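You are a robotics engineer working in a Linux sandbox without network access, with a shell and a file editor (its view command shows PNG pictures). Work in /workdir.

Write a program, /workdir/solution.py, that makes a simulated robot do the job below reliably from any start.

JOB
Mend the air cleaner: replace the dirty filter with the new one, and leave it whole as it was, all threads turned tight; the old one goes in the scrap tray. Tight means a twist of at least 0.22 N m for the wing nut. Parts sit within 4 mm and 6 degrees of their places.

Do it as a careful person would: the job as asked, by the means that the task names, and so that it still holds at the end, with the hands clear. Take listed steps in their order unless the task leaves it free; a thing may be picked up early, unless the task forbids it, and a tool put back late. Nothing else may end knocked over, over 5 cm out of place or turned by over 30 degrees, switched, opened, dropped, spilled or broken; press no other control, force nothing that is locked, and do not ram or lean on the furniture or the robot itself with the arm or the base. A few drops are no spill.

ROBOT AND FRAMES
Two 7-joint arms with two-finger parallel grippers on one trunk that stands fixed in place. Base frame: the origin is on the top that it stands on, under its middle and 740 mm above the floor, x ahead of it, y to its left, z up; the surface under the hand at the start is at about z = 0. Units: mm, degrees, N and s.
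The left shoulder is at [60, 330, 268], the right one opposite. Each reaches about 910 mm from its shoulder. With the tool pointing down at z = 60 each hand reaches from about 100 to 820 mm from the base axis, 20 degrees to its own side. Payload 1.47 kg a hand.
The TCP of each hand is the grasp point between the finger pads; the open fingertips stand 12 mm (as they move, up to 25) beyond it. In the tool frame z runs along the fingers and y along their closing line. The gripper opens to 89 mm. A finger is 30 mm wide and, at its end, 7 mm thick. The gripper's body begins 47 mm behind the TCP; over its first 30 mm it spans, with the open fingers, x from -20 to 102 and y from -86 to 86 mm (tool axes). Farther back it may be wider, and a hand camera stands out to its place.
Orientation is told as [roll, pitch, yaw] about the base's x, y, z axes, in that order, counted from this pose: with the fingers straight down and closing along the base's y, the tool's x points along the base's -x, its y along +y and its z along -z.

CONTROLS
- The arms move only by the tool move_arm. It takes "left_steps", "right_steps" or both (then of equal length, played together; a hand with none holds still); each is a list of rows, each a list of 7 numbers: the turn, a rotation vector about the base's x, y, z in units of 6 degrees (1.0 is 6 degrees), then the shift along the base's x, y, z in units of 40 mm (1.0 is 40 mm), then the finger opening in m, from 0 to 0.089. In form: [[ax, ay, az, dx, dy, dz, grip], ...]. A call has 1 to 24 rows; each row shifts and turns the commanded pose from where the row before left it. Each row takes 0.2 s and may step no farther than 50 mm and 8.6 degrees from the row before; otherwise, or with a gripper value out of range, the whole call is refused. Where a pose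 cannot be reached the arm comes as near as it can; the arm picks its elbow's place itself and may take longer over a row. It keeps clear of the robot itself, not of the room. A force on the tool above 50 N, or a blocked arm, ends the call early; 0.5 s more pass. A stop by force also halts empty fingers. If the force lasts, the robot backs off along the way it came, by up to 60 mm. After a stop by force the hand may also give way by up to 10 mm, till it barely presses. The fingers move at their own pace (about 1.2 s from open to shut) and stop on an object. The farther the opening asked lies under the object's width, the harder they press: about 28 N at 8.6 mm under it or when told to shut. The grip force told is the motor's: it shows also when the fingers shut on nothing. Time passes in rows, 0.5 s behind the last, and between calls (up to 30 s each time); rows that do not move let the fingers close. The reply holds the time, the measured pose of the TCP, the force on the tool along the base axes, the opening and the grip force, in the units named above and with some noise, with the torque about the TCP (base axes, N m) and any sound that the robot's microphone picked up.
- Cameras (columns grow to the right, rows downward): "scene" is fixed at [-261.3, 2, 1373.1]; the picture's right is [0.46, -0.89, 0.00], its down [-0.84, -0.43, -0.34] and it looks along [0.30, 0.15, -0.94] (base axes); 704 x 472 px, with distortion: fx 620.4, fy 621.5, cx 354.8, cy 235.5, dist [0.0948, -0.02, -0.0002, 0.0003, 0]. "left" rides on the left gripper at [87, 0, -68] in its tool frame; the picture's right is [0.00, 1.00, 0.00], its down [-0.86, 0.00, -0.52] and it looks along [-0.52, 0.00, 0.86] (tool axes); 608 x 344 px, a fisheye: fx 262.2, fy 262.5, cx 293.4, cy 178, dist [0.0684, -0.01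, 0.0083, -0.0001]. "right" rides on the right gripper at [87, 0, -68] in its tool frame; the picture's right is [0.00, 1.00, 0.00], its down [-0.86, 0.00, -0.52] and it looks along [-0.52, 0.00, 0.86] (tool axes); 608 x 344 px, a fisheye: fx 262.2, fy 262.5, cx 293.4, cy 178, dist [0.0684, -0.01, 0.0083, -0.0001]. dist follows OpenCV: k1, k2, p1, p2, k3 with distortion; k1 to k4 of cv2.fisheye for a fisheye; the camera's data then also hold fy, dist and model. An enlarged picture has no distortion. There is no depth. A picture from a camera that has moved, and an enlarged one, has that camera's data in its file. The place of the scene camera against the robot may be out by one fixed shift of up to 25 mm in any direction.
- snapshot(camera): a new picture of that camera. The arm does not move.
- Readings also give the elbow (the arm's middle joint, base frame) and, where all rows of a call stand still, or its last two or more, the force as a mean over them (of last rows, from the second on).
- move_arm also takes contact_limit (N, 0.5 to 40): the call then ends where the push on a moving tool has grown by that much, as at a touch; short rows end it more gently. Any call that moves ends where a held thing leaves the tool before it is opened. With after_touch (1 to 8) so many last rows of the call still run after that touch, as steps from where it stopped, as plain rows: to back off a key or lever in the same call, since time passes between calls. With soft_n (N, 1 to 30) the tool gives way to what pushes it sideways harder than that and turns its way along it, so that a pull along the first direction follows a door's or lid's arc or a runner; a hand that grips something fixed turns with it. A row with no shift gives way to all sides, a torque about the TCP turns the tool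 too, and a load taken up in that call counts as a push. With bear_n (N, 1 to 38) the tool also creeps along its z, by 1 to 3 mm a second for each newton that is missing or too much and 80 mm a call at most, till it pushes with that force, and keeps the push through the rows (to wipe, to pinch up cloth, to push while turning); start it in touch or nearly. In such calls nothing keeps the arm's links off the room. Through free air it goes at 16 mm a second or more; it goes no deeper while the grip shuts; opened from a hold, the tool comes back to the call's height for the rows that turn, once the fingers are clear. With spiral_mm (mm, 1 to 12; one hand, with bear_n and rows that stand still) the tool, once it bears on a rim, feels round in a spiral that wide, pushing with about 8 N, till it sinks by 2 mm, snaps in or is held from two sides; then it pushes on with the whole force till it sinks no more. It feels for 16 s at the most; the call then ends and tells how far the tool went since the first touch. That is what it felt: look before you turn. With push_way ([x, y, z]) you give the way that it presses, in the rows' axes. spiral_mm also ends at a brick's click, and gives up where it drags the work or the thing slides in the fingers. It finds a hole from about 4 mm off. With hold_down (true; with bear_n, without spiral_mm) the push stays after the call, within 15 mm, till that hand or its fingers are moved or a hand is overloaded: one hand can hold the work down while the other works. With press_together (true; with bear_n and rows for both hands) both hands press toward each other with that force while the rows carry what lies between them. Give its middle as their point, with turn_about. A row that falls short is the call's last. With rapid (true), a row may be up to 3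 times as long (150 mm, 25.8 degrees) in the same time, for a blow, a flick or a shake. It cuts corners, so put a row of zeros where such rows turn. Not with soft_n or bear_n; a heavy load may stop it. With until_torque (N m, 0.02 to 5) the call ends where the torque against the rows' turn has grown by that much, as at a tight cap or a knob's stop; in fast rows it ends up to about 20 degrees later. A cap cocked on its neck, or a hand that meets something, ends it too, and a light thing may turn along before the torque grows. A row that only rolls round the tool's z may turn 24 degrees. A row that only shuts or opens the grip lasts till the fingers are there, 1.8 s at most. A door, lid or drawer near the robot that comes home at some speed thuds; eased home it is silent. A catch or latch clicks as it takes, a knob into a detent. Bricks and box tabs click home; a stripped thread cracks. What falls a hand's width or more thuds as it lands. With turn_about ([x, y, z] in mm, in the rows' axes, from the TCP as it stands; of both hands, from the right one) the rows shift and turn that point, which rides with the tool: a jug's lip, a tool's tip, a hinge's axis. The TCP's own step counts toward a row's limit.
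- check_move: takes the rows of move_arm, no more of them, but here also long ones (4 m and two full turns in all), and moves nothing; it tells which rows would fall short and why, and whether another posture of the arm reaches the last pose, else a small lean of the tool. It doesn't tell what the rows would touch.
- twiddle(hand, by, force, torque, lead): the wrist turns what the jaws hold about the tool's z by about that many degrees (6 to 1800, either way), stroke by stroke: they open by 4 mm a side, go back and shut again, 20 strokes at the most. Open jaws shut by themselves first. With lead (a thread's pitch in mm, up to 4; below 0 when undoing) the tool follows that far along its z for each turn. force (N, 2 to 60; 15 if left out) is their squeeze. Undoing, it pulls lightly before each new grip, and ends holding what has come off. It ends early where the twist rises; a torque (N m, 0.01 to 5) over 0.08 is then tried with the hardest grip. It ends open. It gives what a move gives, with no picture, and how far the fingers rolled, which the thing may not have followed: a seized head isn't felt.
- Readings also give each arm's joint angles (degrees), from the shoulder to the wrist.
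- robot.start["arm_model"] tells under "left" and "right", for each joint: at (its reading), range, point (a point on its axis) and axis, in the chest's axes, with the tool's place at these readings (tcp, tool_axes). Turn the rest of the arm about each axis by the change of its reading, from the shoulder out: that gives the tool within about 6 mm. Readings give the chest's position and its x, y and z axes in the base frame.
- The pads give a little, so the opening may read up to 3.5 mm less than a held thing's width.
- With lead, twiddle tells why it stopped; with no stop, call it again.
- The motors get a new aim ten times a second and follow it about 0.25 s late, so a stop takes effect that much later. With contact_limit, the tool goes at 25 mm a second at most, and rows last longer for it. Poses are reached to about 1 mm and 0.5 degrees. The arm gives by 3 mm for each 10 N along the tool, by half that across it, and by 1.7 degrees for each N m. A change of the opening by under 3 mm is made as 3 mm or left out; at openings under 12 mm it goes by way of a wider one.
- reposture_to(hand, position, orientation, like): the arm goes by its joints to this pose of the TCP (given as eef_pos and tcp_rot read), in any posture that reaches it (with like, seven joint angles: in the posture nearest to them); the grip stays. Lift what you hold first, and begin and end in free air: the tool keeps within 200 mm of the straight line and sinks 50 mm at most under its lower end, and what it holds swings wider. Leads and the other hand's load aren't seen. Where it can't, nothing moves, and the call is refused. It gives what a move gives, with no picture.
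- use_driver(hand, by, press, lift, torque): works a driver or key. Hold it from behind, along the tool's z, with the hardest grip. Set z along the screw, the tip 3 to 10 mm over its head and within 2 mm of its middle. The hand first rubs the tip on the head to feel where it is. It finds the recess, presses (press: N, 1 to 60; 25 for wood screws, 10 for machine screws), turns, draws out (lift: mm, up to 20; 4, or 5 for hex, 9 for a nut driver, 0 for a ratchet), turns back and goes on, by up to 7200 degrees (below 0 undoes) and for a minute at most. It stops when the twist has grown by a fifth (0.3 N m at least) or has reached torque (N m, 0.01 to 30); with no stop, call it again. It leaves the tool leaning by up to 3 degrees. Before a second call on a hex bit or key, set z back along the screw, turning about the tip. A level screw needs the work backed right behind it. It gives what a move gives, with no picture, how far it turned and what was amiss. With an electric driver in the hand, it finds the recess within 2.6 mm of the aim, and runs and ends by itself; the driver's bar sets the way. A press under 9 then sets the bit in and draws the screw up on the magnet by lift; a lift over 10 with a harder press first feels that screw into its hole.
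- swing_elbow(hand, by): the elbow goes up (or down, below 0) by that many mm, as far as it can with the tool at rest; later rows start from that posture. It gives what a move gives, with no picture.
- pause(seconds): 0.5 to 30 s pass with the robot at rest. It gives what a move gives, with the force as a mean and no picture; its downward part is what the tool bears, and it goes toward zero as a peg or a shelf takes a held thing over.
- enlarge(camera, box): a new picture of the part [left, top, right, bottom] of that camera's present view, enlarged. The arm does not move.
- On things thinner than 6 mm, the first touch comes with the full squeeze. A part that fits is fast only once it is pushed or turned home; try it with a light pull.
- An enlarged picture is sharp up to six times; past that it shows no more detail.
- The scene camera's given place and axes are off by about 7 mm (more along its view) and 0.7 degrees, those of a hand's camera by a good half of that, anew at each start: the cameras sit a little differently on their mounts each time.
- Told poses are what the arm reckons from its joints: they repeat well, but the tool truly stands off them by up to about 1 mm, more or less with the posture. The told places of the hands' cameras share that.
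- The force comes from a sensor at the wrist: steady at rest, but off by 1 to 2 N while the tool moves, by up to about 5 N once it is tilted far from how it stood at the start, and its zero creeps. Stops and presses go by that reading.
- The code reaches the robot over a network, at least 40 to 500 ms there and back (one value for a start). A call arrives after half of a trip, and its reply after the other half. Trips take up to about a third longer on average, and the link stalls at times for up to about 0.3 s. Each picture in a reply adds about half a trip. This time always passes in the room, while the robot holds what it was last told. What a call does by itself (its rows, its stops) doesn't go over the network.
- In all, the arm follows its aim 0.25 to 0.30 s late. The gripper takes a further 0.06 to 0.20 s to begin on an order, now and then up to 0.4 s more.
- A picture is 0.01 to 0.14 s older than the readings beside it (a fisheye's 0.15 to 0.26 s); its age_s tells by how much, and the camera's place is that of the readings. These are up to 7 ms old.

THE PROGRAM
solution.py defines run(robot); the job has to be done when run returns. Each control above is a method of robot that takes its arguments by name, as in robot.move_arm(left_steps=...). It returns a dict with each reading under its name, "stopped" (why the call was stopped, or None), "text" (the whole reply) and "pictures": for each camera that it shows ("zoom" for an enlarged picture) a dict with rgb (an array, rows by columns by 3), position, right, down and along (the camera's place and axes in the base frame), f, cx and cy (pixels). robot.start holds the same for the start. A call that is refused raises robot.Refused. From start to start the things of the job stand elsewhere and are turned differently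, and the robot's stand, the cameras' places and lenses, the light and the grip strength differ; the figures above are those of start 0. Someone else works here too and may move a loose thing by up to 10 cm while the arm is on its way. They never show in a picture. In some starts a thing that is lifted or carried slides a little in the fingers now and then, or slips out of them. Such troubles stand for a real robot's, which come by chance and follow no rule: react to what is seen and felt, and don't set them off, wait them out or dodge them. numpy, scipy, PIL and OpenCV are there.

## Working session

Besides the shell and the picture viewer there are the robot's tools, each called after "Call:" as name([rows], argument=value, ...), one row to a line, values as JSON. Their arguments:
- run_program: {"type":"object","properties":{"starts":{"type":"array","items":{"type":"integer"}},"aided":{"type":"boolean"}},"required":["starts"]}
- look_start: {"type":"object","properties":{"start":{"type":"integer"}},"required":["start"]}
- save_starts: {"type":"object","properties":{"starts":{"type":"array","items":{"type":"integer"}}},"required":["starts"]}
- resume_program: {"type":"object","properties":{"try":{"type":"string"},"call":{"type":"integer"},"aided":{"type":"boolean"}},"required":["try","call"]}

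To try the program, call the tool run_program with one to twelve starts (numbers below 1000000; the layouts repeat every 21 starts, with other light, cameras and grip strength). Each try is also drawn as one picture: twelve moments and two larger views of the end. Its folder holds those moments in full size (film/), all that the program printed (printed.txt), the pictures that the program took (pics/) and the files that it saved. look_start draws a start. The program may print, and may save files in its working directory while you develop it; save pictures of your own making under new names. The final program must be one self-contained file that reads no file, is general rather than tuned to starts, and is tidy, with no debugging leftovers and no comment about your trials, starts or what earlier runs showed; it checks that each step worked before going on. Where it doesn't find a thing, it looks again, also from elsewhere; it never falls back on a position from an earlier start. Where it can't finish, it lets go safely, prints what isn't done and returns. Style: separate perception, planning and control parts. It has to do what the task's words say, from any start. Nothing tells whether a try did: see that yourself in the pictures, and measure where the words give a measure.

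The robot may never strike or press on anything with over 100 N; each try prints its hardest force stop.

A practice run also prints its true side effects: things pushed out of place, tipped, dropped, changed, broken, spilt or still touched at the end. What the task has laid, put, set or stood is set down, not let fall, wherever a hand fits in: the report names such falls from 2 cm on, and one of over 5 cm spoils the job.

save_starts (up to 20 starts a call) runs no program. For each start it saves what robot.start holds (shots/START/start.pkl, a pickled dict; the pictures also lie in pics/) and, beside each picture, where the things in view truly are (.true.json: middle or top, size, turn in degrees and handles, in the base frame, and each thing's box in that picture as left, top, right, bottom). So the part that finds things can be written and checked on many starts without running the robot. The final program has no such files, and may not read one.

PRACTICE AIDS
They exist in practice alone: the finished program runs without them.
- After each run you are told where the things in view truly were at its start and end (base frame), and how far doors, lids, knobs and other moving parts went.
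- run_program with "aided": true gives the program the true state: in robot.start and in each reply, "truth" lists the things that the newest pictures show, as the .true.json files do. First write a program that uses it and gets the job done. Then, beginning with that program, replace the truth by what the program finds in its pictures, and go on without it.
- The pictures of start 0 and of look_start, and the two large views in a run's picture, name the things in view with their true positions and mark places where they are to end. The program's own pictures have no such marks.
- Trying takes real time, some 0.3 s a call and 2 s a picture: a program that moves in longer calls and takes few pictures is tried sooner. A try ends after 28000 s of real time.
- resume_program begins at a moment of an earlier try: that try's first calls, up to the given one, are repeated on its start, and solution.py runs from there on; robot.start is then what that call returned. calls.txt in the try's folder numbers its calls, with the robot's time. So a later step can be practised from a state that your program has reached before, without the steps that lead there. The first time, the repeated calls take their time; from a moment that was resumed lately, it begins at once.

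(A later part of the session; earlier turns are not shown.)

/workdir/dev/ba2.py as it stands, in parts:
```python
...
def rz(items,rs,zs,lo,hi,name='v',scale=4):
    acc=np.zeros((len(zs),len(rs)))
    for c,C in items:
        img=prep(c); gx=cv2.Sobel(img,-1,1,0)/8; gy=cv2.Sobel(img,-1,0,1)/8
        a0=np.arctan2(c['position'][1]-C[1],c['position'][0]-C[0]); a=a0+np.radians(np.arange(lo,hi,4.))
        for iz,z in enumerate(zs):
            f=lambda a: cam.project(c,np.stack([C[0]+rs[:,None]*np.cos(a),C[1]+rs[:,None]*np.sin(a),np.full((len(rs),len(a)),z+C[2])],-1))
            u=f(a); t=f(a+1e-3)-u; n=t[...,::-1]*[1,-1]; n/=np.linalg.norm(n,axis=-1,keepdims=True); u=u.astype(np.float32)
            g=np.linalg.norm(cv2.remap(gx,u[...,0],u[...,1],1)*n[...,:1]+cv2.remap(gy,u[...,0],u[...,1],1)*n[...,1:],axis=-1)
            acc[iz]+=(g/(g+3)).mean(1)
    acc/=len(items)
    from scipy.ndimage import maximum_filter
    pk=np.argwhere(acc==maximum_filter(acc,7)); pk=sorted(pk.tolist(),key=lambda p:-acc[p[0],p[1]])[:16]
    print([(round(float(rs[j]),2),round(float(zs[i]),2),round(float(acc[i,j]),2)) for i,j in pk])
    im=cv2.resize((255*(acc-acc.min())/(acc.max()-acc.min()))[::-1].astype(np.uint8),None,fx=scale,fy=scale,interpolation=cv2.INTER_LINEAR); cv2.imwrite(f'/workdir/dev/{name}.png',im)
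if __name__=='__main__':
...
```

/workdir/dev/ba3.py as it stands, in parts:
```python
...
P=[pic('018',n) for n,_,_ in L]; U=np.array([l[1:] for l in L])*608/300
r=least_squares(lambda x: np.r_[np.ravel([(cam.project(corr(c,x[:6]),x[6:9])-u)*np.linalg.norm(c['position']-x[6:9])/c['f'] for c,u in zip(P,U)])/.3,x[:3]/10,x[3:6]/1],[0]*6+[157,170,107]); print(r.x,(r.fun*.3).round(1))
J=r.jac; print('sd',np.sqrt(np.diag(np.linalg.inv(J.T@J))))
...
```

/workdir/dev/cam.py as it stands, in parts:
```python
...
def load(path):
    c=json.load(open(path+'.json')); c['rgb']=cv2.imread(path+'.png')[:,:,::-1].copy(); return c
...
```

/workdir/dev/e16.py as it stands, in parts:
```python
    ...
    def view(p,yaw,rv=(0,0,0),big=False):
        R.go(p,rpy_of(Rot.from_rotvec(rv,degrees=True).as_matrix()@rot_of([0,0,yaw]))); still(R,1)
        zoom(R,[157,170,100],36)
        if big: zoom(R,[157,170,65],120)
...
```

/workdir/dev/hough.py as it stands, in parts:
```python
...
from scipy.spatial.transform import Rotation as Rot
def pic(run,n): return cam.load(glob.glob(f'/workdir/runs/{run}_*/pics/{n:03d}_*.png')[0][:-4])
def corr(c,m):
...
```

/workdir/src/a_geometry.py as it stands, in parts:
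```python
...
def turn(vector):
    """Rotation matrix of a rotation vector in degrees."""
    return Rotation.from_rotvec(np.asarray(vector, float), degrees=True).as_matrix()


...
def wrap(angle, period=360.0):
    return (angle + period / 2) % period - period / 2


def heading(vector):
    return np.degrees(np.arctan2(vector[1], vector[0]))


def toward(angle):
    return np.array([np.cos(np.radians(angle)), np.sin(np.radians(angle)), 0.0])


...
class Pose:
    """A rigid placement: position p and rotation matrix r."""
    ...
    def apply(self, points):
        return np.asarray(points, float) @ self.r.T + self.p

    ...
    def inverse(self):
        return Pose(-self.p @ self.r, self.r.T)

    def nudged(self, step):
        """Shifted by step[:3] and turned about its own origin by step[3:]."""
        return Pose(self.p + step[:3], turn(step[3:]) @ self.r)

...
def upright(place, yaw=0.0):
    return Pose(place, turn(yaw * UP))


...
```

```bash
cd /workdir; cat > src/b_shapes.py <<'E'
# ======================================================================================
# Perception: what the things look like
# ======================================================================================

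class Shape:
    """A thing's sharp edges, bulk and colour, in its own frame (origin under its middle).

    colour bounds log(red/green) and log(green/blue) at the patch points, counted from the
    colour of the table top so that the light and the camera's cast drop out.
    """

    def __init__(self, name, lines, solid, patch=None, colour=None):
        self.name, self.solid, self.patch, self.colour = name, solid, patch, colour
        spacing = sum(np.linalg.norm(np.diff(line, axis=0), axis=1).sum() for line in lines) / 600
        points, tangents = [], []
        for line in lines:
            along = np.r_[0, np.cumsum(np.linalg.norm(np.diff(line, axis=0), axis=1))]
            marks = np.linspace(0, along[-1], max(int(along[-1] / spacing), 24), endpoint=False)
            at, ahead = (np.column_stack([np.interp(marks + lead, along, c) for c in line.T])
                         for lead in (0.01, 0.02))
            points.append(at)
            tangents.append((ahead - at) / 0.01)
        self.points, self.tangents = np.vstack(points), np.vstack(tangents)
        self.radius = float(np.hypot(self.points[:, 0], self.points[:, 1]).max())
        self.height = float(self.points[:, 2].max())

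    def middle(self, pose):
        return pose.apply(UP * self.height / 2)


def ring(radius, z, count=180):
    angles = np.linspace(0, 2 * np.pi, count + 1)
    return np.column_stack([radius * np.cos(angles), radius * np.sin(angles), np.full(count + 1, z)])


def region(polygon, per_mm=5):
    """A test of whether points (a, b) lie in a polygon of the positive quadrant."""
    corners = np.round(np.array(polygon) * per_mm).astype(np.int32) + 1
    mask = np.zeros(corners.max(axis=0)[::-1] + 2, np.uint8)
    mask = cv2.erode(cv2.fillPoly(mask, [corners], 1), np.ones((3, 3), np.uint8)) > 0

    def inside(a, b):
        rows = np.clip(b * per_mm + 1.5, 0, mask.shape[0] - 1).astype(int)
        return mask[rows, np.clip(a * per_mm + 1.5, 0, mask.shape[1] - 1).astype(int)]
    return inside


def lathe(profile):
    inside = region(profile)
    return lambda p: inside(np.hypot(p[..., 0], p[..., 1]), p[..., 2])


def make_filter(name, colour):
    rings = [ring(r, z) for r, z in ((70, 50), (47.5, 50), (70, 46), (47.5, 46), (70, 0))]
    return Shape(name, rings, lathe([(47.5, 0), (70, 0), (70, 50), (47.5, 50)]), ring(59, 50, 16), colour)


def make_lid():
    edges = [(4, 31), (22, 31), (24, 29), (77.2, 14), (96.8, 13), (99.8, 9.5), (99.8, 0)]
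    profile = edges[:3] + [(24, 13), (96.8, 13), (99.8, 9.5), (99.8, 0), (4, 0)]
    return Shape("lid", [ring(r, z) for r, z in edges], lathe(profile), ring(60, 14, 16),
                 ((-0.5, -0.1), (-0.7, -0.18)))


def make_washer():
    edges = [(3.5, 7.4), (5, 9), (13.8, 8.7), (14, 0)]
    profile = [(3.5, 0), (3.5, 7.4), (5, 9), (13.6, 9), (14, 8.4), (14, 0)]
    return Shape("washer", [ring(r, z) for r, z in edges], lathe(profile), ring(9.5, 9, 8),
                 ((0.3, 2.0), (-0.2, 0.5)))


def make_nut():
    """The wings stand along x."""
    wing = np.array([(7.6, 2.7), (12.2, 3.2), (22.6, 11.8), (23, 13), (23, 21.2), (21.2, 23.9),
                     (15.2, 23.9), (5.8, 12)])
    lines = [ring(3.35, 12), ring(7.5, 11.8), ring(7.75, 0)]
    for side in (-1, 1):
        lines += [np.column_stack([side * wing[:, 0], np.full(len(wing), y), wing[:, 1]]) for y in (-2.0, 2.0)]
    in_wing, in_hub = region(wing), lathe([(3.35, 0), (7.7, 0), (7.5, 12), (3.35, 12)])
    return Shape("wing nut", lines,
                 lambda p: in_hub(p) | (np.abs(p[..., 1]) < 1.9) & in_wing(np.abs(p[..., 0]), p[..., 2]))


def make_tray():
    corner = ring(15, 40, 40)
    rim = np.vstack([corner[10 * k:10 * k + 11] + toward(45 + 90 * k) * 90 * np.sqrt(2) for k in range(4)])
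    return Shape("scrap tray", [np.vstack([rim, rim[:1]])], lambda p: np.zeros(p.shape[:-1], bool),
                 rim[::3] * [0.88, 0.88, 0.6], ((0.25, 2.0), (-0.6, 0.0)))


def make_leaflet():
    """A card folded like a roof; the printed side looks along -x."""
    face = np.array([(-96, -210, 0), (-96, 210, 0), (0, 210, 265), (0, -210, 265), (-96, -210, 0)], float)
    border = [(-96 * (1 - k), y, 265 * k) for k in (0.05, 0.35, 0.65) for y in (-195, -100, 0, 100, 195)]
    return Shape("leaflet", [face], lambda p: np.zeros(p.shape[:-1], bool), np.array(border),
                 ((-0.4, -0.05), (-0.6, -0.12)))


NEW_FILTER = make_filter("new filter", ((0.3, 2.0), (0.1, 3.0)))
DIRTY_FILTER = make_filter("dirty filter", ((-0.12, 0.28), (-0.3, 0.25)))
LID, WASHER, NUT, TRAY, LEAFLET = make_lid(), make_washer(), make_nut(), make_tray(), make_leaflet()

# Height of each part's underside in the whole cleaner, and of what else matters there.
SEAT = {NEW_FILTER: 14.5, DIRTY_FILTER: 14.5, LID: 54.7, WASHER: 85.6, NUT: 94.4}
STUD_TOP = 105.0
TRAY_FLOOR = 4.0


E
cat > src/c_vision.py <<'E'
# ======================================================================================
# Perception: pictures and model fitting
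# ======================================================================================

def fingertip_reach(gap):
    """How far the fingertips stand beyond the TCP at an opening."""
    return float(np.interp(gap, [0, 20, 40, 60, 89], [24.3, 25.2, 24.1, 21.1, 12.0]))


class Camera:
    """What is learned about a hand camera: its error on the mount, the table's colour in it."""

    def __init__(self):
        self.correction = Pose(np.zeros(3))
        self.table_colour = np.zeros(2)


class View:
    """A picture, with the camera and the hand as they stood when it was taken."""

    DIRECTIONS = 8
    SIGHT_STEPS = np.r_[0.8:12:0.8, 12:60:2, 60:200:5]

    def __init__(self, picture, camera, tool, gap):
        self.camera, self.tool, self.gap = camera, tool, gap
        axes = np.column_stack([picture["right"], picture["down"], picture["along"]])
        self.told = Pose(picture["position"], Rotation.from_matrix(axes).as_matrix())
        self.focal = np.array([picture["f"], picture.get("fy", picture["f"])])
        self.centre = np.array([picture["cx"], picture["cy"]])
        self.fisheye = picture["dist"] if picture.get("model") == "fisheye" else None
        rgb = cv2.GaussianBlur(np.asarray(picture["rgb"], np.float32), (0, 0), 1.0)
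        self.size = np.array(rgb.shape[1::-1])
        self.image = 150 * ((rgb + 4) / np.percentile(rgb + 4, 70)) ** 0.7
        self.chroma = -np.diff(np.log(rgb + 4), axis=2)
        self._edge_distance = None

    @property
    def pose(self):
        return self.told @ self.camera.correction

    def project(self, points):
        local = self.pose.local(points)
        if self.fisheye is None:
            return self.centre + self.focal * local[..., :2] / np.maximum(local[..., 2:], 1e-3)
        off_axis = np.maximum(np.hypot(local[..., 0], local[..., 1]), 1e-9)
        angle = np.minimum(np.arctan2(off_axis, local[..., 2]), 1.5)
        bent = angle * np.polyval([*self.fisheye[::-1], 1.0], angle ** 2)
        return self.centre + self.focal * local[..., :2] * (bent / off_axis)[..., None]

    def pixels_per_mm(self, point):
        return self.focal[0] / np.linalg.norm(point - self.pose.p)

    def shows(self, pixels):
        inside = np.all((pixels > 3) & (pixels < self.size - 4), axis=-1)
        if self.fisheye is not None:
            inside &= np.linalg.norm((pixels - self.centre) / self.focal, axis=-1) < 1.1
        return inside

    def index(self, pixels):
        cells = np.clip(pixels + 0.5, 0, self.size - 1).astype(int)
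        return cells[..., 1], cells[..., 0]

    def has_colour(self, points, bounds):
        pixels = self.project(points)
        chroma = self.chroma[self.index(pixels)] - self.camera.table_colour
        low, high = np.transpose(bounds)
        return np.all((chroma > low) & (chroma < high), axis=-1) & self.shows(pixels)

    def in_fingers(self, points):
        x, y, z = np.moveaxis(self.tool.local(points), -1, 0)
        behind_pad = np.abs(y) - self.gap / 2
        return ((np.abs(x) < 16) & (z < fingertip_reach(self.gap) + 0.5)
                & (behind_pad > -0.3) & (behind_pad < 10 + 0.4 * np.maximum(25 - z, 0)))

    def visible_edges(self, shape, pose, fingers=True):
        """The edge points of a placed shape that the camera can see, and their directions."""
        points = pose.apply(shape.points)
        sight = self.pose.p - points
        sight /= np.linalg.norm(sight, axis=1, keepdims=True)
        rays = points[:, None] + sight[:, None] * self.SIGHT_STEPS[:, None]
        hidden = shape.solid(pose.local(rays))
        if fingers:
            hidden |= self.in_fingers(rays)
        seen = ~hidden.any(axis=1)
        return shape.points[seen], shape.tangents[seen]

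    def outline(self, points, tangents):
        """Pixels of edge points and the unit normals of the edges there."""
        pixels = self.project(points)
        normals = (self.project(points + 0.1 * tangents) - pixels)[..., ::-1] * [1, -1]
        return pixels, normals / np.maximum(np.linalg.norm(normals, axis=-1, keepdims=True), 1e-9)

    def edges_near(self, pixels, normals, sigma):
        """For each pixel, the way along its normal to the nearby edges and how sure that is."""
        span = np.arange(-int(2.5 * sigma + 3), int(2.5 * sigma + 4), dtype=float)
        profiles = 0
        for aside in (-1.5, 0, 1.5):
            start = pixels + aside * normals[:, ::-1] * [1, -1]
            grid = (start[:, None] + span[:, None] * normals[:, None]).astype(np.float32)
            profiles = profiles + cv2.remap(self.image, grid, None, cv2.INTER_LINEAR,
                                            borderMode=cv2.BORDER_REPLICATE) / 3
        slope = np.linalg.norm(profiles[:, 2:] - profiles[:, :-2], axis=-1) / 2
        before, here, after = slope[:, :-2], slope[:, 1:-1], slope[:, 2:]
        peak = (here > before) & (here >= after)
        offsets = span[2:-2] + peak * 0.5 * (before - after) / np.minimum(before - 2 * here + after, -1e-6)
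        votes = peak * here ** 2 / (here ** 2 + 9.0) * np.exp(-0.5 * (offsets / sigma) ** 2)
        total = votes.sum(axis=1) * self.shows(pixels)
        return (votes * offsets).sum(axis=1) / (votes.sum(axis=1) + 1e-9), total

    def edge_distance(self, pixels, normals):
        """Pixels from each point to the nearest edge that runs about the same way."""
        if self._edge_distance is None:
            across, down = (cv2.Sobel(self.image, -1, *order) for order in ((1, 0), (0, 1)))
            strongest = np.argmax(across ** 2 + down ** 2, axis=2)[..., None]
            across, down = (np.take_along_axis(g, strongest, 2)[..., 0] for g in (across, down))
            edges = cv2.Canny(across.astype(np.int16), down.astype(np.int16), 16, 32, L2gradient=True) > 0
            way = np.degrees(np.arctan2(down, across))
            self._edge_distance = np.stack([
                cv2.distanceTransform(np.uint8(~(edges & (np.abs(wrap(way - angle, 180)) < 22))), cv2.DIST_L2, 3)
                for angle in np.arange(0, 180, 180 / self.DIRECTIONS)])
        direction = np.round(np.arctan2(normals[..., 1], normals[..., 0]) / np.pi * self.DIRECTIONS)
        return self._edge_distance[(direction.astype(int) % self.DIRECTIONS, *self.index(pixels))]


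class Sighting:
    """A fitted pose; quality is the share of the shape's visible edges that the picture bears out."""

    def __init__(self, pose, quality):
        self.pose, self.quality = pose, quality


# How far a fit may move a pose: shift along x, y, z and turn about x, y, z.
RESTING = np.array([30, 30, 0.02, 0.02, 0.02, 30])
LEVEL = np.array([30, 30, 30, 0.02, 0.02, 30])
FREE = np.array([30, 30, 30, 15, 15, 15])


def fit(shape, pose, view, freedom, reach=4.0):
    """Pull a shape onto the picture's edges, from a pose that is right to about reach pixels."""
    step, quality = np.zeros(6), 0.0
    for round_, sigma in enumerate(np.r_[np.geomspace(max(reach, 1.5), 1.3, 9), 1.3, 1.3]):
        now = pose.nudged(step)
        if round_ % 4 == 0:
            points, tangents = view.visible_edges(shape, now)
            if len(points) < 20:
                break
        pixels, normals = view.outline(now.apply(points), tangents @ now.r.T)
        offsets, votes = view.edges_near(pixels, normals, sigma)
        quality = np.minimum(votes, 1).sum() / max(view.shows(pixels).sum(), 0.7 * len(pixels))
        slopes = np.column_stack([
            ((view.project(pose.nudged(step + 0.01 * unit).apply(points)) - pixels) * normals).sum(axis=1) / 0.01
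            for unit in np.eye(6)])
        weighted = slopes.T * (votes / (votes + 0.25)) / (2 * sigma) ** 2
        step += np.linalg.solve(weighted @ slopes + np.diag(freedom ** -2.0),
                                weighted @ offsets - step / freedom ** 2)
    found = pose.nudged(step)
    return Sighting(found, quality * colour_share(shape, view, found.apply))


def colour_share(shape, view, place):
    """A factor up to 1 for how well the colour fits; place puts the patch points in the room."""
    if shape.colour is None:
        return 1.0
    return np.clip(view.has_colour(place(shape.patch), shape.colour).mean(axis=-1) / 0.5, 0.1, 1)


def grid(half, step, first=(1, 0, 0), second=(0, 1, 0)):
    """Shifts that fill a square, or a box of half sizes (a, b), spanned by two directions."""
    a, b = (np.arange(-(size // step), size // step + 1) * step for size in np.broadcast_to(half, 2))
    return (a[:, None, None] * np.asarray(first, float) + b[:, None] * np.asarray(second, float)).reshape(-1, 3)


def search(shape, view, poses, shifts, step, freedom, keep=5):
    """Try each pose with each shift (step mm apart), fit the likeliest; sightings, best first."""
    guesses = []
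    for pose in poses:
        points, tangents = view.visible_edges(shape, pose, fingers=False)
        pick = np.linspace(0, len(points) - 1, 70).astype(int)
        placed = pose.apply(points[pick]) + shifts[:, None]
        pixels, normals = view.outline(placed, tangents[pick] @ pose.r.T)
        slack = max(step * view.pixels_per_mm(pose.p), 2.5)
        hits = np.clip(1 - view.edge_distance(pixels, normals) / slack, 0, 1)
        scores = np.where(view.shows(pixels), hits, 0.1).mean(axis=1)
        scores *= colour_share(shape, view, lambda patch: pose.apply(patch) + shifts[:, None])
        for _ in range(3):
            best = int(np.argmax(scores))
            guesses.append((scores[best], Pose(pose.p + shifts[best], pose.r), slack))
            scores[np.linalg.norm(shifts - shifts[best], axis=1) < 2.5 * step] = -1
    guesses.sort(key=lambda guess: -guess[0])
    sightings = [fit(shape, pose, view, freedom, slack) for _, pose, slack in guesses[:keep]]
    return sorted(sightings, key=lambda sighting: -sighting.quality)


E
cat > dev/t.py <<'E'
# dev helpers on top of the sources
import glob,json,time,pickle,os,sys
for f in sorted(glob.glob('/workdir/src/*.py')): exec(compile(open(f).read(),f,'exec'))
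np.set_printoptions(precision=2,suppress=True,linewidth=200)
MOUNT0=Pose([-2.28,-1.12,5.47],turn([-.26,-.23,.26]).T)
CAMTOOL=Pose([87,0,-68.],np.column_stack([[0,1.,0],[-.8557,0,-.5175],[-.5175,0,.8557]]))
def loadpic(path):
    c=json.load(open(path+'.json')); c['rgb']=cv2.imread(path+'.png')[:,:,::-1].copy(); return c
def runpic(run,n): return loadpic(glob.glob(f'/workdir/runs/{run}_*/pics/{n:03d}_*.png')[0][:-4])
def mkview(p,cam,gap=88.7):
    v=View(p,cam,None,gap); v.tool=v.told@CAMTOOL.inverse(); v.rgb=p['rgb']; return v
def draw(v,*pairs,text=''):
    im=np.clip(v.rgb[:,:,::-1]*(140/np.percentile(v.rgb,70)),0,255).astype(np.uint8).copy()
    for shape,pose in pairs:
        pts,_=v.visible_edges(shape,pose)
        for u,w in v.project(pose.apply(pts[::2])):
            if abs(u)<3000 and abs(w)<3000: cv2.circle(im,(int(round(u*8)),int(round(w*8))),7,(0,255,0),-1,cv2.LINE_AA,3)
    cv2.putText(im,text,(4,22),0,.8,(0,255,255),2); return im
def sheet(ims,cols=4,w=400,name='v'):
    ims=[cv2.resize(i,(w,int(i.shape[0]*w/i.shape[1])),interpolation=cv2.INTER_AREA) for i in ims]; rows=[]
    for i in range(0,len(ims),cols):
        r=ims[i:i+cols]; H=max(x.shape[0] for x in r)
        rows.append(np.hstack([np.pad(x,((0,H-x.shape[0]),(0,0),(0,0))) for x in r]+[np.zeros((H,w,3),np.uint8)]*(cols-len(r))))
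    cv2.imwrite(f'/workdir/dev/{name}.png',np.vstack(rows))
def desc(s): return f'{s.pose.p.round(2)} tilt {s.pose.tilt:.1f} yaw {heading(s.pose.r[:,0]):.1f} q {s.quality:.2f}'
E
cat > dev/t1.py <<'E'
exec(open('/workdir/dev/t.py').read())
cam=Camera(); cam.correction=MOUNT0; cam.table_colour=np.array([.25,.38]); ims=[]
def go(run,n,shape,p,gap=88.7,half=8,step=1.5,yaws=(0,),free=LEVEL):
    t=time.time(); v=mkview(runpic(run,n),cam,gap); s=search(shape,v,[upright(p,y) for y in yaws],grid(half,step),step,RESTING); s1=fit(shape,s[0].pose,v,free); s2=fit(shape,s1.pose,v,FREE)
    print(run,n,shape.name,'R',desc(s[0]),[round(x.quality,2) for x in s[1:]],'| L',desc(s1),'| F',desc(s2),round(time.time()-t,2)); ims.append(draw(v,(shape,s2.pose),text=f'{run}/{n}'))
Y=range(0,180,10)
for n in (14,23,45,56): go('018',n,LID,[160,165,54.7],step=3,half=15)
for n in (13,22,48,52,55): go('018',n,NUT,[160,165,94.4],yaws=Y)
go('010',138,NUT,[340,-270,-.5],yaws=Y)
go('013',326,NUT,[340,-270,-.5],45.5,yaws=Y)
go('013',332,NUT,[157,170,116],45.5,yaws=Y)
go('010',189,WASHER,[340,-340,-.5]); go('010',173,WASHER,[157,170,85.6]); go('013',310,WASHER,[340,-340,-.5],24.9); go('013',315,WASHER,[157,170,111.5],24.9)
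go('010',215,DIRTY_FILTER,[157,170,14.5],step=3,half=15); go('012',296,LID,[157,170,119],48,step=3,half=15);go('012',291,LID,[500,-290,-.5],48,step=1.5,half=8)
go('018',8,LID,[200,100,54.7],step=5,half=250); go('018',8,TRAY,[200,-100,0],step=8,half=200,yaws=range(0,90,6)); go('018',3,LEAFLET,[500,100,0],step=12,half=200,yaws=range(-24,25,4))
go('018',8,NEW_FILTER,[200,450,0],step=5,half=250)
sheet(ims,6,300)
E
python dev/t1.py
```

```text
018 14 lid R [157.14 168.34  54.7 ] tilt 0.0 yaw -0.3 q 0.69 [np.float64(0.3), np.float64(0.22)] | L [157.13 168.34  54.62] tilt 0.0 yaw -0.3 q 0.70 | F [157.14 168.39  54.31] tilt 0.5 yaw -0.7 q 0.71 0.21
018 23 lid R [157.13 168.61  54.7 ] tilt 0.0 yaw -1.6 q 0.70 [np.float64(0.2), np.float64(0.18)] | L [157.14 168.62  54.36] tilt 0.0 yaw -1.8 q 0.72 | F [157.13 168.71  54.41] tilt 0.3 yaw -1.8 q 0.73 0.18
018 45 lid R [157.76 168.42  54.7 ] tilt 0.0 yaw 0.8 q 0.74 [np.float64(0.36), np.float64(0.17)] | L [157.76 168.41  54.56] tilt 0.0 yaw 0.9 q 0.74 | F [157.71 168.41  54.51] tilt 0.2 yaw 0.7 q 0.75 0.19
018 56 lid R [157.36 168.9   54.7 ] tilt 0.0 yaw -4.3 q 0.66 [np.float64(0.23), np.float64(0.17)] | L [157.36 168.9   54.41] tilt 0.0 yaw -4.4 q 0.68 | F [157.36 168.86  54.44] tilt 0.1 yaw -4.5 q 0.68 0.18
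018 13 wing nut R [157.37 168.48  94.4 ] tilt 0.0 yaw 90.0 q 0.54 [np.float64(0.38), np.float64(0.37), np.float64(0.35), np.float64(0.34)] | L [156.56 168.45  92.2 ] tilt 0.0 yaw 90.1 q 0.60 | F [156.57 168.4   92.86] tilt 1.0 yaw 90.3 q 0.65 0.28
018 22 wing nut R [156.96 168.8   94.4 ] tilt 0.0 yaw 90.2 q 0.52 [np.float64(0.52), np.float64(0.52), np.float64(0.31), np.float64(0.3)] | L [156.41 168.78  93.59] tilt 0.0 yaw 90.2 q 0.53 | F [156.17 168.71  93.54] tilt 1.9 yaw 90.5 q 0.56 0.28
018 48 wing nut R [157.23 168.39  94.4 ] tilt 0.0 yaw 90.2 q 0.75 [np.float64(0.46), np.float64(0.4), np.float64(0.35), np.float64(0.23)] | L [157.24 168.11  94.04] tilt 0.0 yaw 90.2 q 0.76 | F [157.28 168.1   94.3 ] tilt 1.1 yaw 90.2 q 0.79 0.28
018 52 wing nut R [157.73 168.65  94.4 ] tilt 0.0 yaw 90.6 q 0.50 [np.float64(0.31), np.float64(0.3), np.float64(0.28), np.float64(0.21)] | L [158.49 167.87  92.94] tilt 0.0 yaw 90.4 q 0.56 | F [158.4  168.16  93.28] tilt 0.6 yaw 90.5 q 0.57 0.28
018 55 wing nut R [157.33 168.87  94.4 ] tilt 0.0 yaw 89.8 q 0.47 [np.float64(0.47), np.float64(0.46), np.float64(0.31), np.float64(0.29)] | L [158.16 168.9   93.27] tilt 0.0 yaw 89.9 q 0.50 | F [158.07 168.88  93.62] tilt 1.1 yaw 90.0 q 0.53 0.28
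010 138 wing nut R [ 340.1  -270.61   -0.5 ] tilt 0.0 yaw 1.1 q 0.58 [np.float64(0.58), np.float64(0.58), np.float64(0.35), np.float64(0.33)] | L [ 340.14 -271.07   -1.26] tilt 0.0 yaw 1.0 q 0.58 | F [ 340.35 -271.28   -1.38] tilt 1.3 yaw 1.6 q 0.61 0.27
013 326 wing nut R [ 340.51 -270.1    -0.5 ] tilt 0.0 yaw -178.9 q 0.62 [np.float64(0.61), np.float64(0.61), np.float64(0.4), np.float64(0.36)] | L [ 340.53 -270.96   -1.37] tilt 0.0 yaw -178.1 q 0.62 | F [ 340.52 -270.86   -1.1 ] tilt 1.0 yaw -177.7 q 0.61 0.27
013 332 wing nut R [156.94 169.48 116.  ] tilt 0.0 yaw 90.6 q 0.55 [np.float64(0.55), np.float64(0.55), np.float64(0.34), np.float64(0.27)] | L [157.78 169.46 115.1 ] tilt 0.0 yaw 91.3 q 0.53 | F [157.1  169.41 116.01] tilt 1.9 yaw 91.4 q 0.60 0.27
010 189 washer R [ 340.97 -339.91   -0.5 ] tilt 0.0 yaw -3.6 q 0.79 [np.float64(0.19), np.float64(0.13)] | L [ 340.83 -339.97   -0.72] tilt 0.0 yaw -4.4 q 0.80 | F [ 341.14 -339.82   -0.36] tilt 1.0 yaw -4.6 q 0.83 0.19
010 173 washer R [156.96 169.03  85.59] tilt 0.0 yaw -1.3 q 0.57 [np.float64(0.15), np.float64(0.12)] | L [156.28 168.72  84.69] tilt 0.0 yaw 4.0 q 0.62 | F [156.46 168.87  84.93] tilt 1.1 yaw 5.5 q 0.66 0.19
013 310 washer R [ 340.67 -338.87   -0.5 ] tilt 0.0 yaw -1.9 q 0.64 [np.float64(0.24), np.float64(0.14)] | L [ 340.37 -338.86   -0.78] tilt 0.0 yaw -1.8 q 0.63 | F [ 339.41 -338.81   -1.61] tilt 2.3 yaw -2.1 q 0.73 0.18
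013 315 washer R [155.79 168.85 111.49] tilt 0.0 yaw -4.7 q 0.48 [np.float64(0.15), np.float64(0.14)] | L [154.74 168.86 110.45] tilt 0.0 yaw 1.1 q 0.59 | F [154.41 168.91 110.17] tilt 0.8 yaw 3.5 q 0.60 0.18
010 215 dirty filter R [157.99 169.12  14.5 ] tilt 0.0 yaw 3.1 q 0.88 [np.float64(0.87), np.float64(0.23)] | L [157.97 169.1   14.34] tilt 0.0 yaw 6.9 q 0.88 | F [157.66 168.96  14.1 ] tilt 0.5 yaw 7.2 q 0.89 0.16
012 296 lid R [157.53 169.86 119.01] tilt 0.0 yaw -5.7 q 0.66 [np.float64(0.49), np.float64(0.2)] | L [157.56 169.89 119.43] tilt 0.0 yaw -14.3 q 0.69 | F [157.58 169.87 119.38] tilt 0.3 yaw -16.4 q 0.69 0.14
012 291 lid R [ 500.36 -289.98   -0.5 ] tilt 0.0 yaw -2.4 q 0.17 [np.float64(0.07), np.float64(0.04)] | L [ 500.9  -289.96    0.02] tilt 0.0 yaw -5.9 q 0.20 | F [ 500.85 -290.04   -0.01] tilt 0.2 yaw -6.1 q 0.20 0.17
018 8 lid R [157.14 166.15  54.7 ] tilt 0.0 yaw 1.0 q 0.66 [np.float64(0.34), np.float64(0.34)] | L [156.5  166.55  53.65] tilt 0.0 yaw 1.8 q 0.66 | F [154.31 167.96  49.98] tilt 2.1 yaw 2.4 q 0.67 0.39
018 8 scrap tray R [ 219.85 -111.1    -0.  ] tilt 0.0 yaw 90.8 q 0.73 [np.float64(0.73), np.float64(0.73), np.float64(0.52), np.float64(0.45)] | L [ 216.66 -112.95   -7.96] tilt 0.0 yaw 90.6 q 0.94 | F [ 215.92 -113.55   -9.38] tilt 0.9 yaw 90.7 q 0.95 0.79
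018 3 leaflet R [510.11 118.38  -0.  ] tilt 0.0 yaw 2.4 q 0.55 [np.float64(0.46), np.float64(0.43), np.float64(0.43), np.float64(0.41)] | L [511.29 117.72  -2.17] tilt 0.0 yaw 2.3 q 0.54 | F [512.49 109.55 -12.94] tilt 3.8 yaw 1.7 q 0.69 0.42
018 8 new filter R [113.04 489.39  -0.  ] tilt 0.0 yaw 0.1 q 0.76 [np.float64(0.76), np.float64(0.38)] | L [103.2  505.98 -14.64] tilt 0.0 yaw 0.1 q 0.84 | F [ 98.37 514.33 -20.42] tilt 2.1 yaw 0.2 q 0.85 0.3
```

View /workdir/dev/v.png

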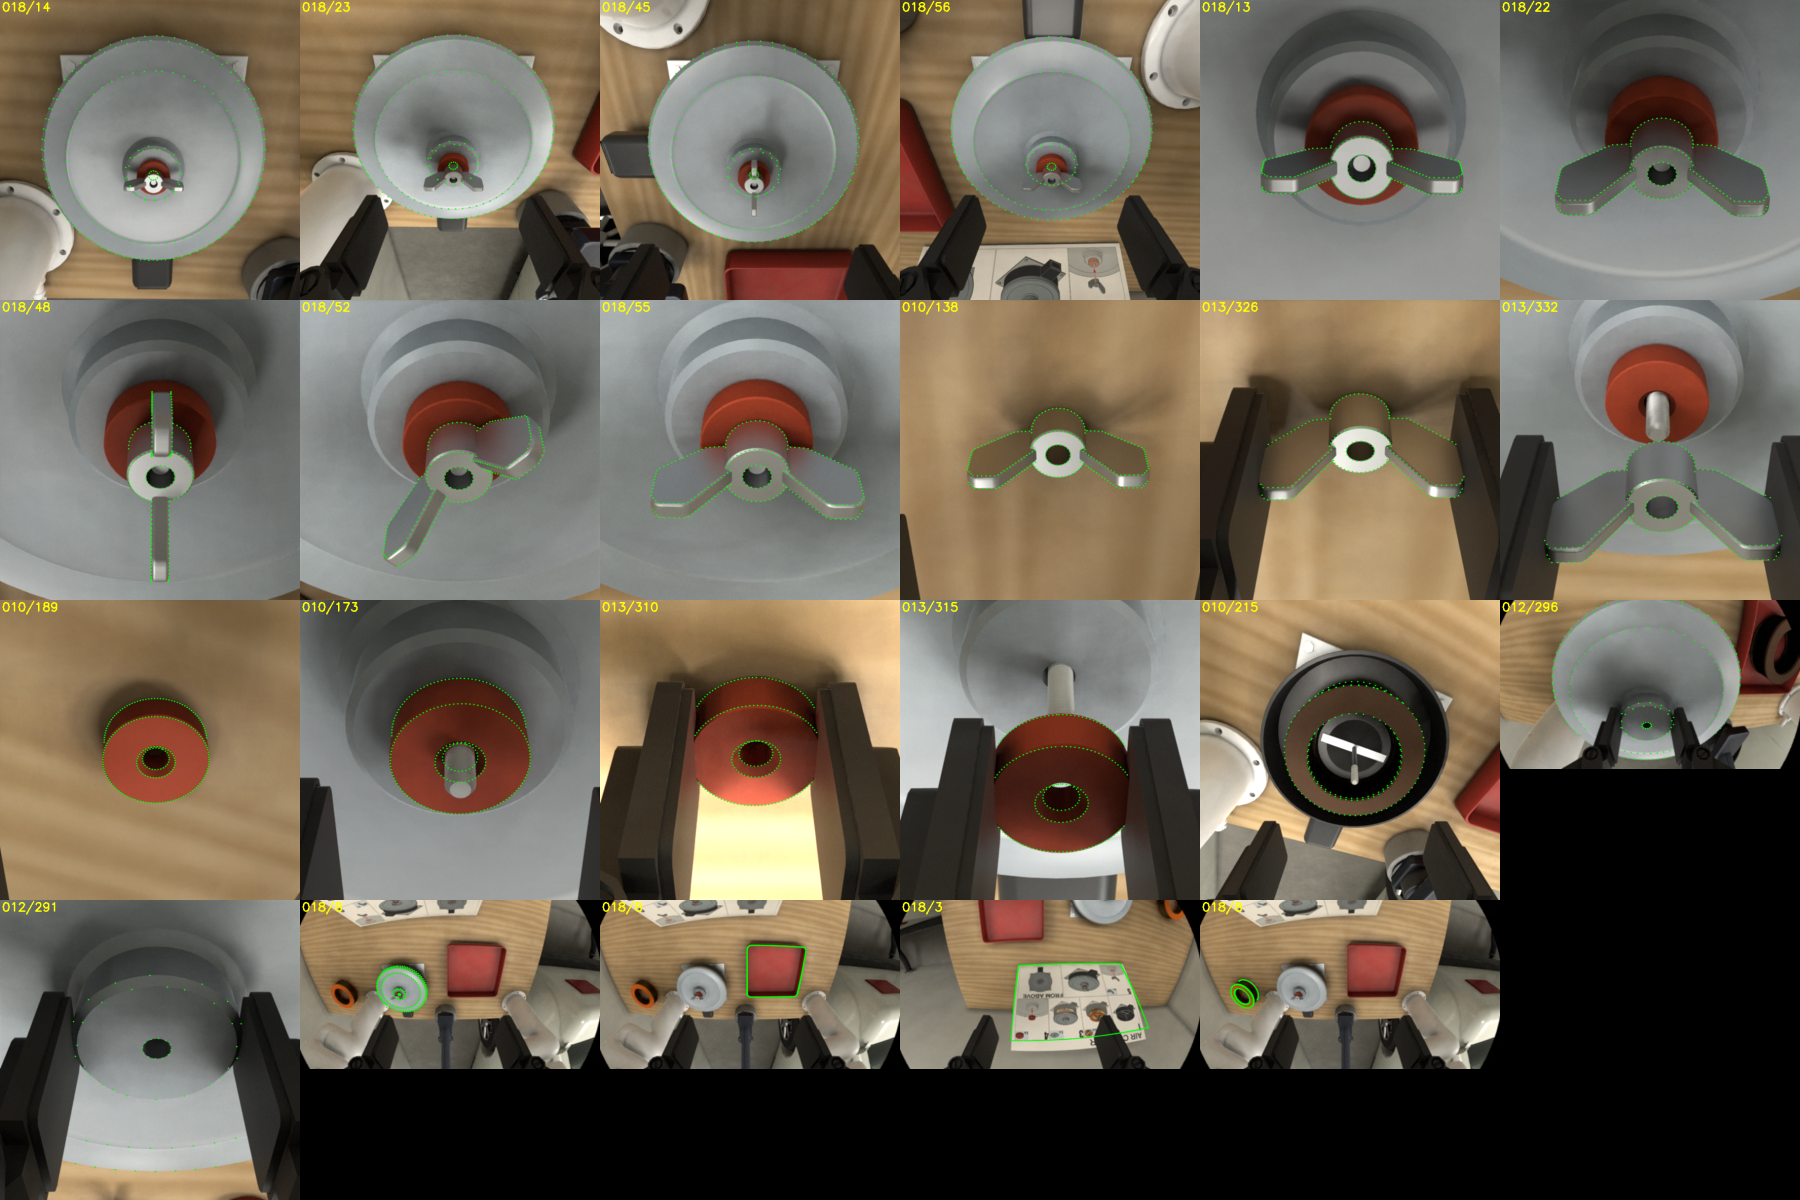

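```bash
cd /workdir; cat > dev/t2.py <<'E'
exec(open('/workdir/dev/t.py').read())
cam=Camera(); cam.correction=MOUNT0; cam.table_colour=np.array([.25,.38])
m,C,V=pickle.load(open('dev/ba3.pkl','rb'))
N=[13,17,22,27,30,35,39,44,48,52,55,60,64,68,72,75]
views=[mkview(runpic('018',n),cam) for n in N]
def lines(th):
    wing=th[7:].reshape(-1,2)
    L=[ring(th[0],th[1],40),ring(th[2],th[3],60),ring(th[4],th[5],60)]
    for side in (-1,1):
        for y in (-th[6],th[6]):
            w=np.vstack([a+(b-a)*k for a,b in zip(wing[:-1],wing[1:]) for k in np.linspace(0.1,.9,7)])
            t=np.vstack([(b-a) for a,b in zip(wing[:-1],wing[1:]) for k in range(7)])
            L.append((np.c_[side*w[:,0],np.full(len(w),y),w[:,1]],np.c_[side*t[:,0],0*t[:,0],t[:,1]]))
    P=[];T=[]
    for l in L:
        if isinstance(l,tuple): P.append(l[0]);T.append(l[1])
        else: P.append(l[:-1]); T.append(np.c_[-l[:-1,1],l[:-1,0],0*l[:-1,0]])
    T=np.vstack(T); return np.vstack(P),T/np.linalg.norm(T,axis=1)[:,None]
th0=np.r_[3.35,12,7.5,11.8,7.75,0,2.0,np.ravel([(7.6, 2.7), (12.2, 3.2), (22.6, 11.8), (23, 13), (23, 21.2), (21.2, 23.9),(15.2, 23.9), (5.8, 12)])]
th=th0.copy(); poses=[upright(c+[0,0,94.12],90.1) for _,c in V]
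P,T=lines(th); vis=[]
class S: points=P; tangents=np.arange(len(P)); solid=staticmethod(NUT.solid)
for v,p in zip(views,poses): vis.append(v.visible_edges(S,p)[1])
for sig in (3,3,2.5,2,2,2,1.6,1.6,1.6):
    P,T=lines(th); tg=[]
    for v,p,i in zip(views,poses,vis):
        u,n=v.outline(p.apply(P[i]),T[i]@p.r.T); d,w=v.edges_near(u,n,sig); tg.append((u+d[:,None]*n,n,np.sqrt(w/(w+.25))))
    def f(th):
        P,_=lines(th); return np.concatenate([((v.project(p.apply(P[i]))-t[0])*t[1]).sum(1)*t[2] for v,p,i,t in zip(views,poses,vis,tg)]+[(th-th0)/.2])
    th=least_squares(f,th,max_nfev=3).x
print(th[:7],th[7:].reshape(-1,2).tolist().__repr__()[:0],np.round(th[7:].reshape(-1,2),1).tolist())
for v,p in zip(views,poses):
    s=fit(NUT,p,v,LEVEL); s2=fit(NUT,s.pose,v,FREE); print((s.pose.p-p.p).round(2),(s2.pose.p-p.p).round(2),round(s2.pose.tilt,1),round(s2.quality,2))
E
python dev/t2.py
```

```text
[ 3.3  12.03  7.49 12.07  7.8   0.29  1.89]  [[7.6, 2.7], [12.0, 3.4], [22.3, 11.9], [22.8, 13.0], [22.9, 21.8], [21.1, 23.8], [15.2, 23.9], [6.0, 11.8]]
[-0.67 -0.05 -1.96] [-0.66 -0.1  -1.28] 1.0 0.65
[-0.8  -0.05 -1.45] [-0.82 -0.1  -1.  ] 1.4 0.63
[-0.72 -0.05 -0.74] [-0.95 -0.12 -0.77] 1.9 0.56
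[-0.18 -0.07 -1.96] [-0.17 -0.25 -1.9 ] 0.9 0.72
[-1.14 -0.03 -0.54] [-1.14 -0.08 -0.48] 0.6 0.68
[-0.89  0.51 -0.96] [-0.8   0.36 -0.81] 0.3 0.61
[-1.78  0.98 -2.16] [-1.69  0.99 -2.19] 0.7 0.64
[-0.02 -0.1   0.04] [ 0.02 -0.04  0.11] 0.2 0.8
[-0.04 -0.3  -0.31] [-0.01 -0.31 -0.05] 1.1 0.79
[ 0.85 -0.82 -1.37] [ 0.76 -0.53 -1.02] 0.6 0.57
[ 0.77  0.08 -0.9 ] [ 0.68  0.06 -0.54] 1.1 0.53
[ 0.41  0.07 -2.04] [ 0.42  0.11 -1.59] 0.6 0.53
[ 0.65  0.43 -0.8 ] [ 0.8   0.62 -0.89] 0.6 0.55
[ 0.39  0.04 -2.  ] [ 0.39  0.16 -1.58] 0.7 0.49
[-0.39 -0.14 -1.7 ] [-0.43 -0.22 -1.77] 0.4 0.68
[0.   0.09 0.21] [-0.02  0.17  0.21] 0.4 0.77
```

```bash
cd /workdir; python - <<'E'
import re
s=open('src/b_shapes.py').read()
s=s.replace("""[(7.6, 2.7), (12.2, 3.2), (22.6, 11.8), (23, 13), (23, 21.2), (21.2, 23.9),
                     (15.2, 23.9), (5.8, 12)]""","""[(7.6, 2.7), (12, 3.4), (22.2, 11.9), (22.7, 13), (22.75, 21.6), (21, 23.8),
                     (15.2, 23.9), (6, 11.8)]""")
s=s.replace("[ring(3.35, 12), ring(7.5, 11.8), ring(7.75, 0)]","[ring(3.3, 12), ring(7.5, 12), ring(7.8, 0.3)]").replace("(-2.0, 2.0)","(-1.9, 1.9)").replace("< 1.9)","< 1.8)")
s=s.replace("[(3.5, 7.4), (5, 9), (13.8, 8.7), (14, 0)]","[(3.5, 7.4), (5, 9), (13.75, 8.7), (13.9, 0)]").replace("(13.6, 9), (14, 8.4), (14, 0)]","(13.5, 9), (13.9, 8.4), (13.9, 0)]")
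open('src/b_shapes.py','w').write(s)
E
python dev/t2.py | tail -16; python dev/t1.py | cut -c1-30,90- | sed -n 10,16p; cat > dev/t3.py <<'E'
exec(open('/workdir/dev/t.py').read())
ims=[]
for s in range(21):
    cam=Camera(); cam.table_colour=np.array([.2,.33]); v=mkview(loadpic(f'shots/{s}/pics/000_right'),cam)
    T={t['name']:t for t in json.load(open(f'shots/{s}/pics/000_right.true.json'))['things']}; t=T['air cleaner leaflet']
    ims.append(draw(v,(LEAFLET,upright([*t['centre'][:2],0],t['yaw']+90))))
sheet(ims[:6],3,600)
E
python dev/t3.py
```

```text
[ 0.15 -0.03  0.34] [ 0.16 -0.07  0.85] 0.8 0.79
[ 0.21 -0.03  0.38] [ 0.07 -0.07  0.5 ] 1.2 0.75
[ 0.37 -0.    0.47] [ 0.2  -0.06  0.52] 1.5 0.69
[-0.03 -0.04 -0.36] [-0.04 -0.25 -0.39] 1.1 0.71
[ 0.47 -0.01  0.29] [ 0.47 -0.04  0.29] 0.2 0.75
[ 0.34 -0.27  0.46] [ 0.73 -0.53  0.81] 0.8 0.65
[-0.27  0.09 -0.21] [-0.31  0.19 -0.49] 0.8 0.69
[-0.04  0.53  1.11] [-0.09  0.65  1.05] 0.8 0.72
[-0.08  0.64  0.86] [-0.09  0.51  0.82] 0.4 0.74
[ 0.13 -0.25 -0.28] [-0.11  0.25  0.31] 0.8 0.63
[-0.39  0.02  0.43] [-0.32  0.07  0.54] 0.9 0.63
[-0.11  0.02  0.27] [-0.09  0.06  0.32] 0.3 0.66
[-0.2  -0.17  0.28] [-0.17 -0.16  0.28] 0.1 0.65
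[-0.12  0.02  0.13] [-0.09  0.11  0.22] 0.6 0.61
[0.02 0.01 0.05] [ 0.   -0.07 -0.09] 0.3 0.78
[0.01 0.5  0.53] [-0.01  0.55  0.53] 0.3 0.7
010 138 wing nut R [ 340.12 -2, np.float64(0.67), np.float64(0.37), np.float64(0.35)] | L [ 340.11 -270.19   -0.13] tilt 0.0 yaw -178.8 q 0.68 | F [ 340.27 -270.2    -0.09] tilt 0.8 yaw -178.2 q 0.70 0.29
013 326 wing nut R [ 340.5  -2 np.float64(0.7), np.float64(0.43), np.float64(0.43)] | L [ 340.51 -270.37   -0.91] tilt 0.0 yaw -177.8 q 0.71 | F [ 340.48 -270.38   -0.97] tilt 0.4 yaw -178.1 q 0.72 0.29
013 332 wing nut R [156.68 169float64(0.62), np.float64(0.35), np.float64(0.33)] | L [157.1  169.4  115.55] tilt 0.0 yaw 91.6 q 0.62 | F [157.04 169.32 115.69] tilt 0.9 yaw 90.6 q 0.66 0.28
010 189 washer R [ 341.   -339.float64(0.13)] | L [ 341.22 -339.81   -0.15] tilt 0.0 yaw -5.1 q 0.79 | F [ 341.57 -339.64    0.27] tilt 1.2 yaw -5.2 q 0.83 0.19
010 173 washer R [156.98 169.0oat64(0.11)] | L [156.73 168.9   85.27] tilt 0.0 yaw -3.5 q 0.64 | F [156.87 169.04  85.46] tilt 1.2 yaw -4.8 q 0.66 0.2
013 310 washer R [ 340.66 -338float64(0.14)] | L [ 340.71 -338.85   -0.47] tilt 0.0 yaw 0.7 q 0.63 | F [ 339.84 -338.8    -1.22] tilt 2.2 yaw -0.6 q 0.73 0.18
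013 315 washer R [155.82 168.8at64(0.14)] | L [155.11 168.87 110.78] tilt 0.0 yaw 1.7 q 0.58 | F [154.83 168.91 110.54] tilt 0.6 yaw 1.8 q 0.60 0.19
```

View /workdir/dev/v.png

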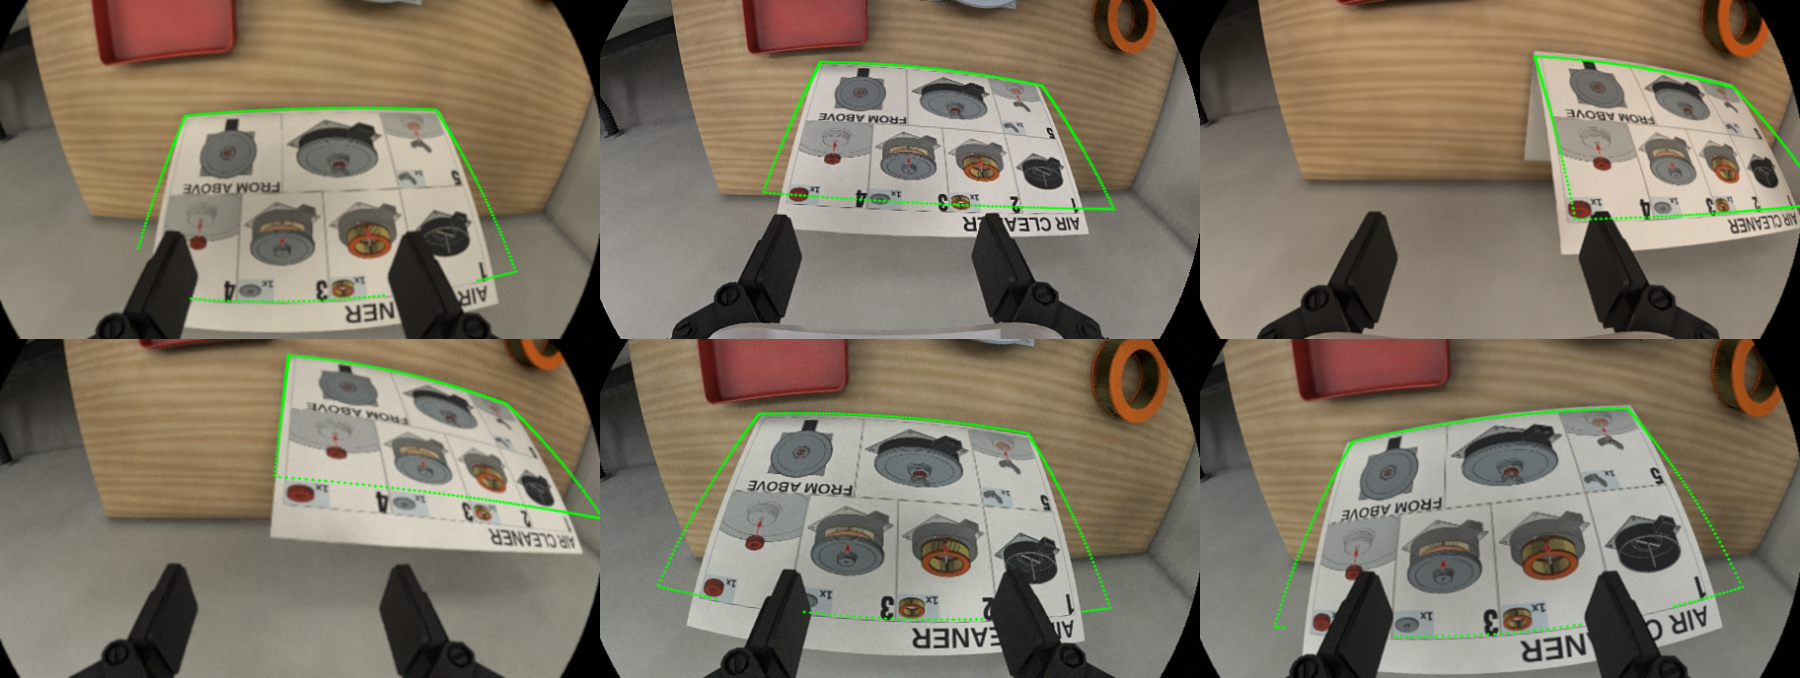

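```bash
cd /workdir; cat > dev/t3.py <<'E'
exec(open('/workdir/dev/t.py').read())
V=[]
for s in range(21):
    cam=Camera(); cam.table_colour=np.array([.2,.33]); v=mkview(loadpic(f'shots/{s}/pics/000_right'),cam)
    T={t['name']:t for t in json.load(open(f'shots/{s}/pics/000_right.true.json'))['things']}; t=T['air cleaner leaflet']
    V.append((v,upright([*t['centre'][:2],0],t['yaw']+90)))
for rx in (30,40,50,56,62,70,80,96):
  row=[]
  for rz in (255,260,265,270):
    sh=Shape('l',[np.array([(-96, -210, 0), (-96, 210, 0), (rx, 210, rz), (rx, -210, rz), (-96, -210, 0)], float)],lambda p: np.zeros(p.shape[:-1], bool))
    row.append(np.mean([fit(sh,p,v,np.array([4,4,2,.5,.5,1]),8).quality for v,p in V[::2]]))
  print(rx,np.round(row,2))
E
python dev/t3.py
```

```text
30 [0.7  0.63 0.66 0.73]
40 [0.73 0.76 0.83 0.85]
50 [0.78 0.88 0.91 0.87]
56 [0.81 0.88 0.89 0.83]
62 [0.81 0.87 0.84 0.79]
70 [0.8  0.8  0.78 0.73]
80 [0.76 0.73 0.65 0.65]
96 [0.6  0.58 0.58 0.61]
```

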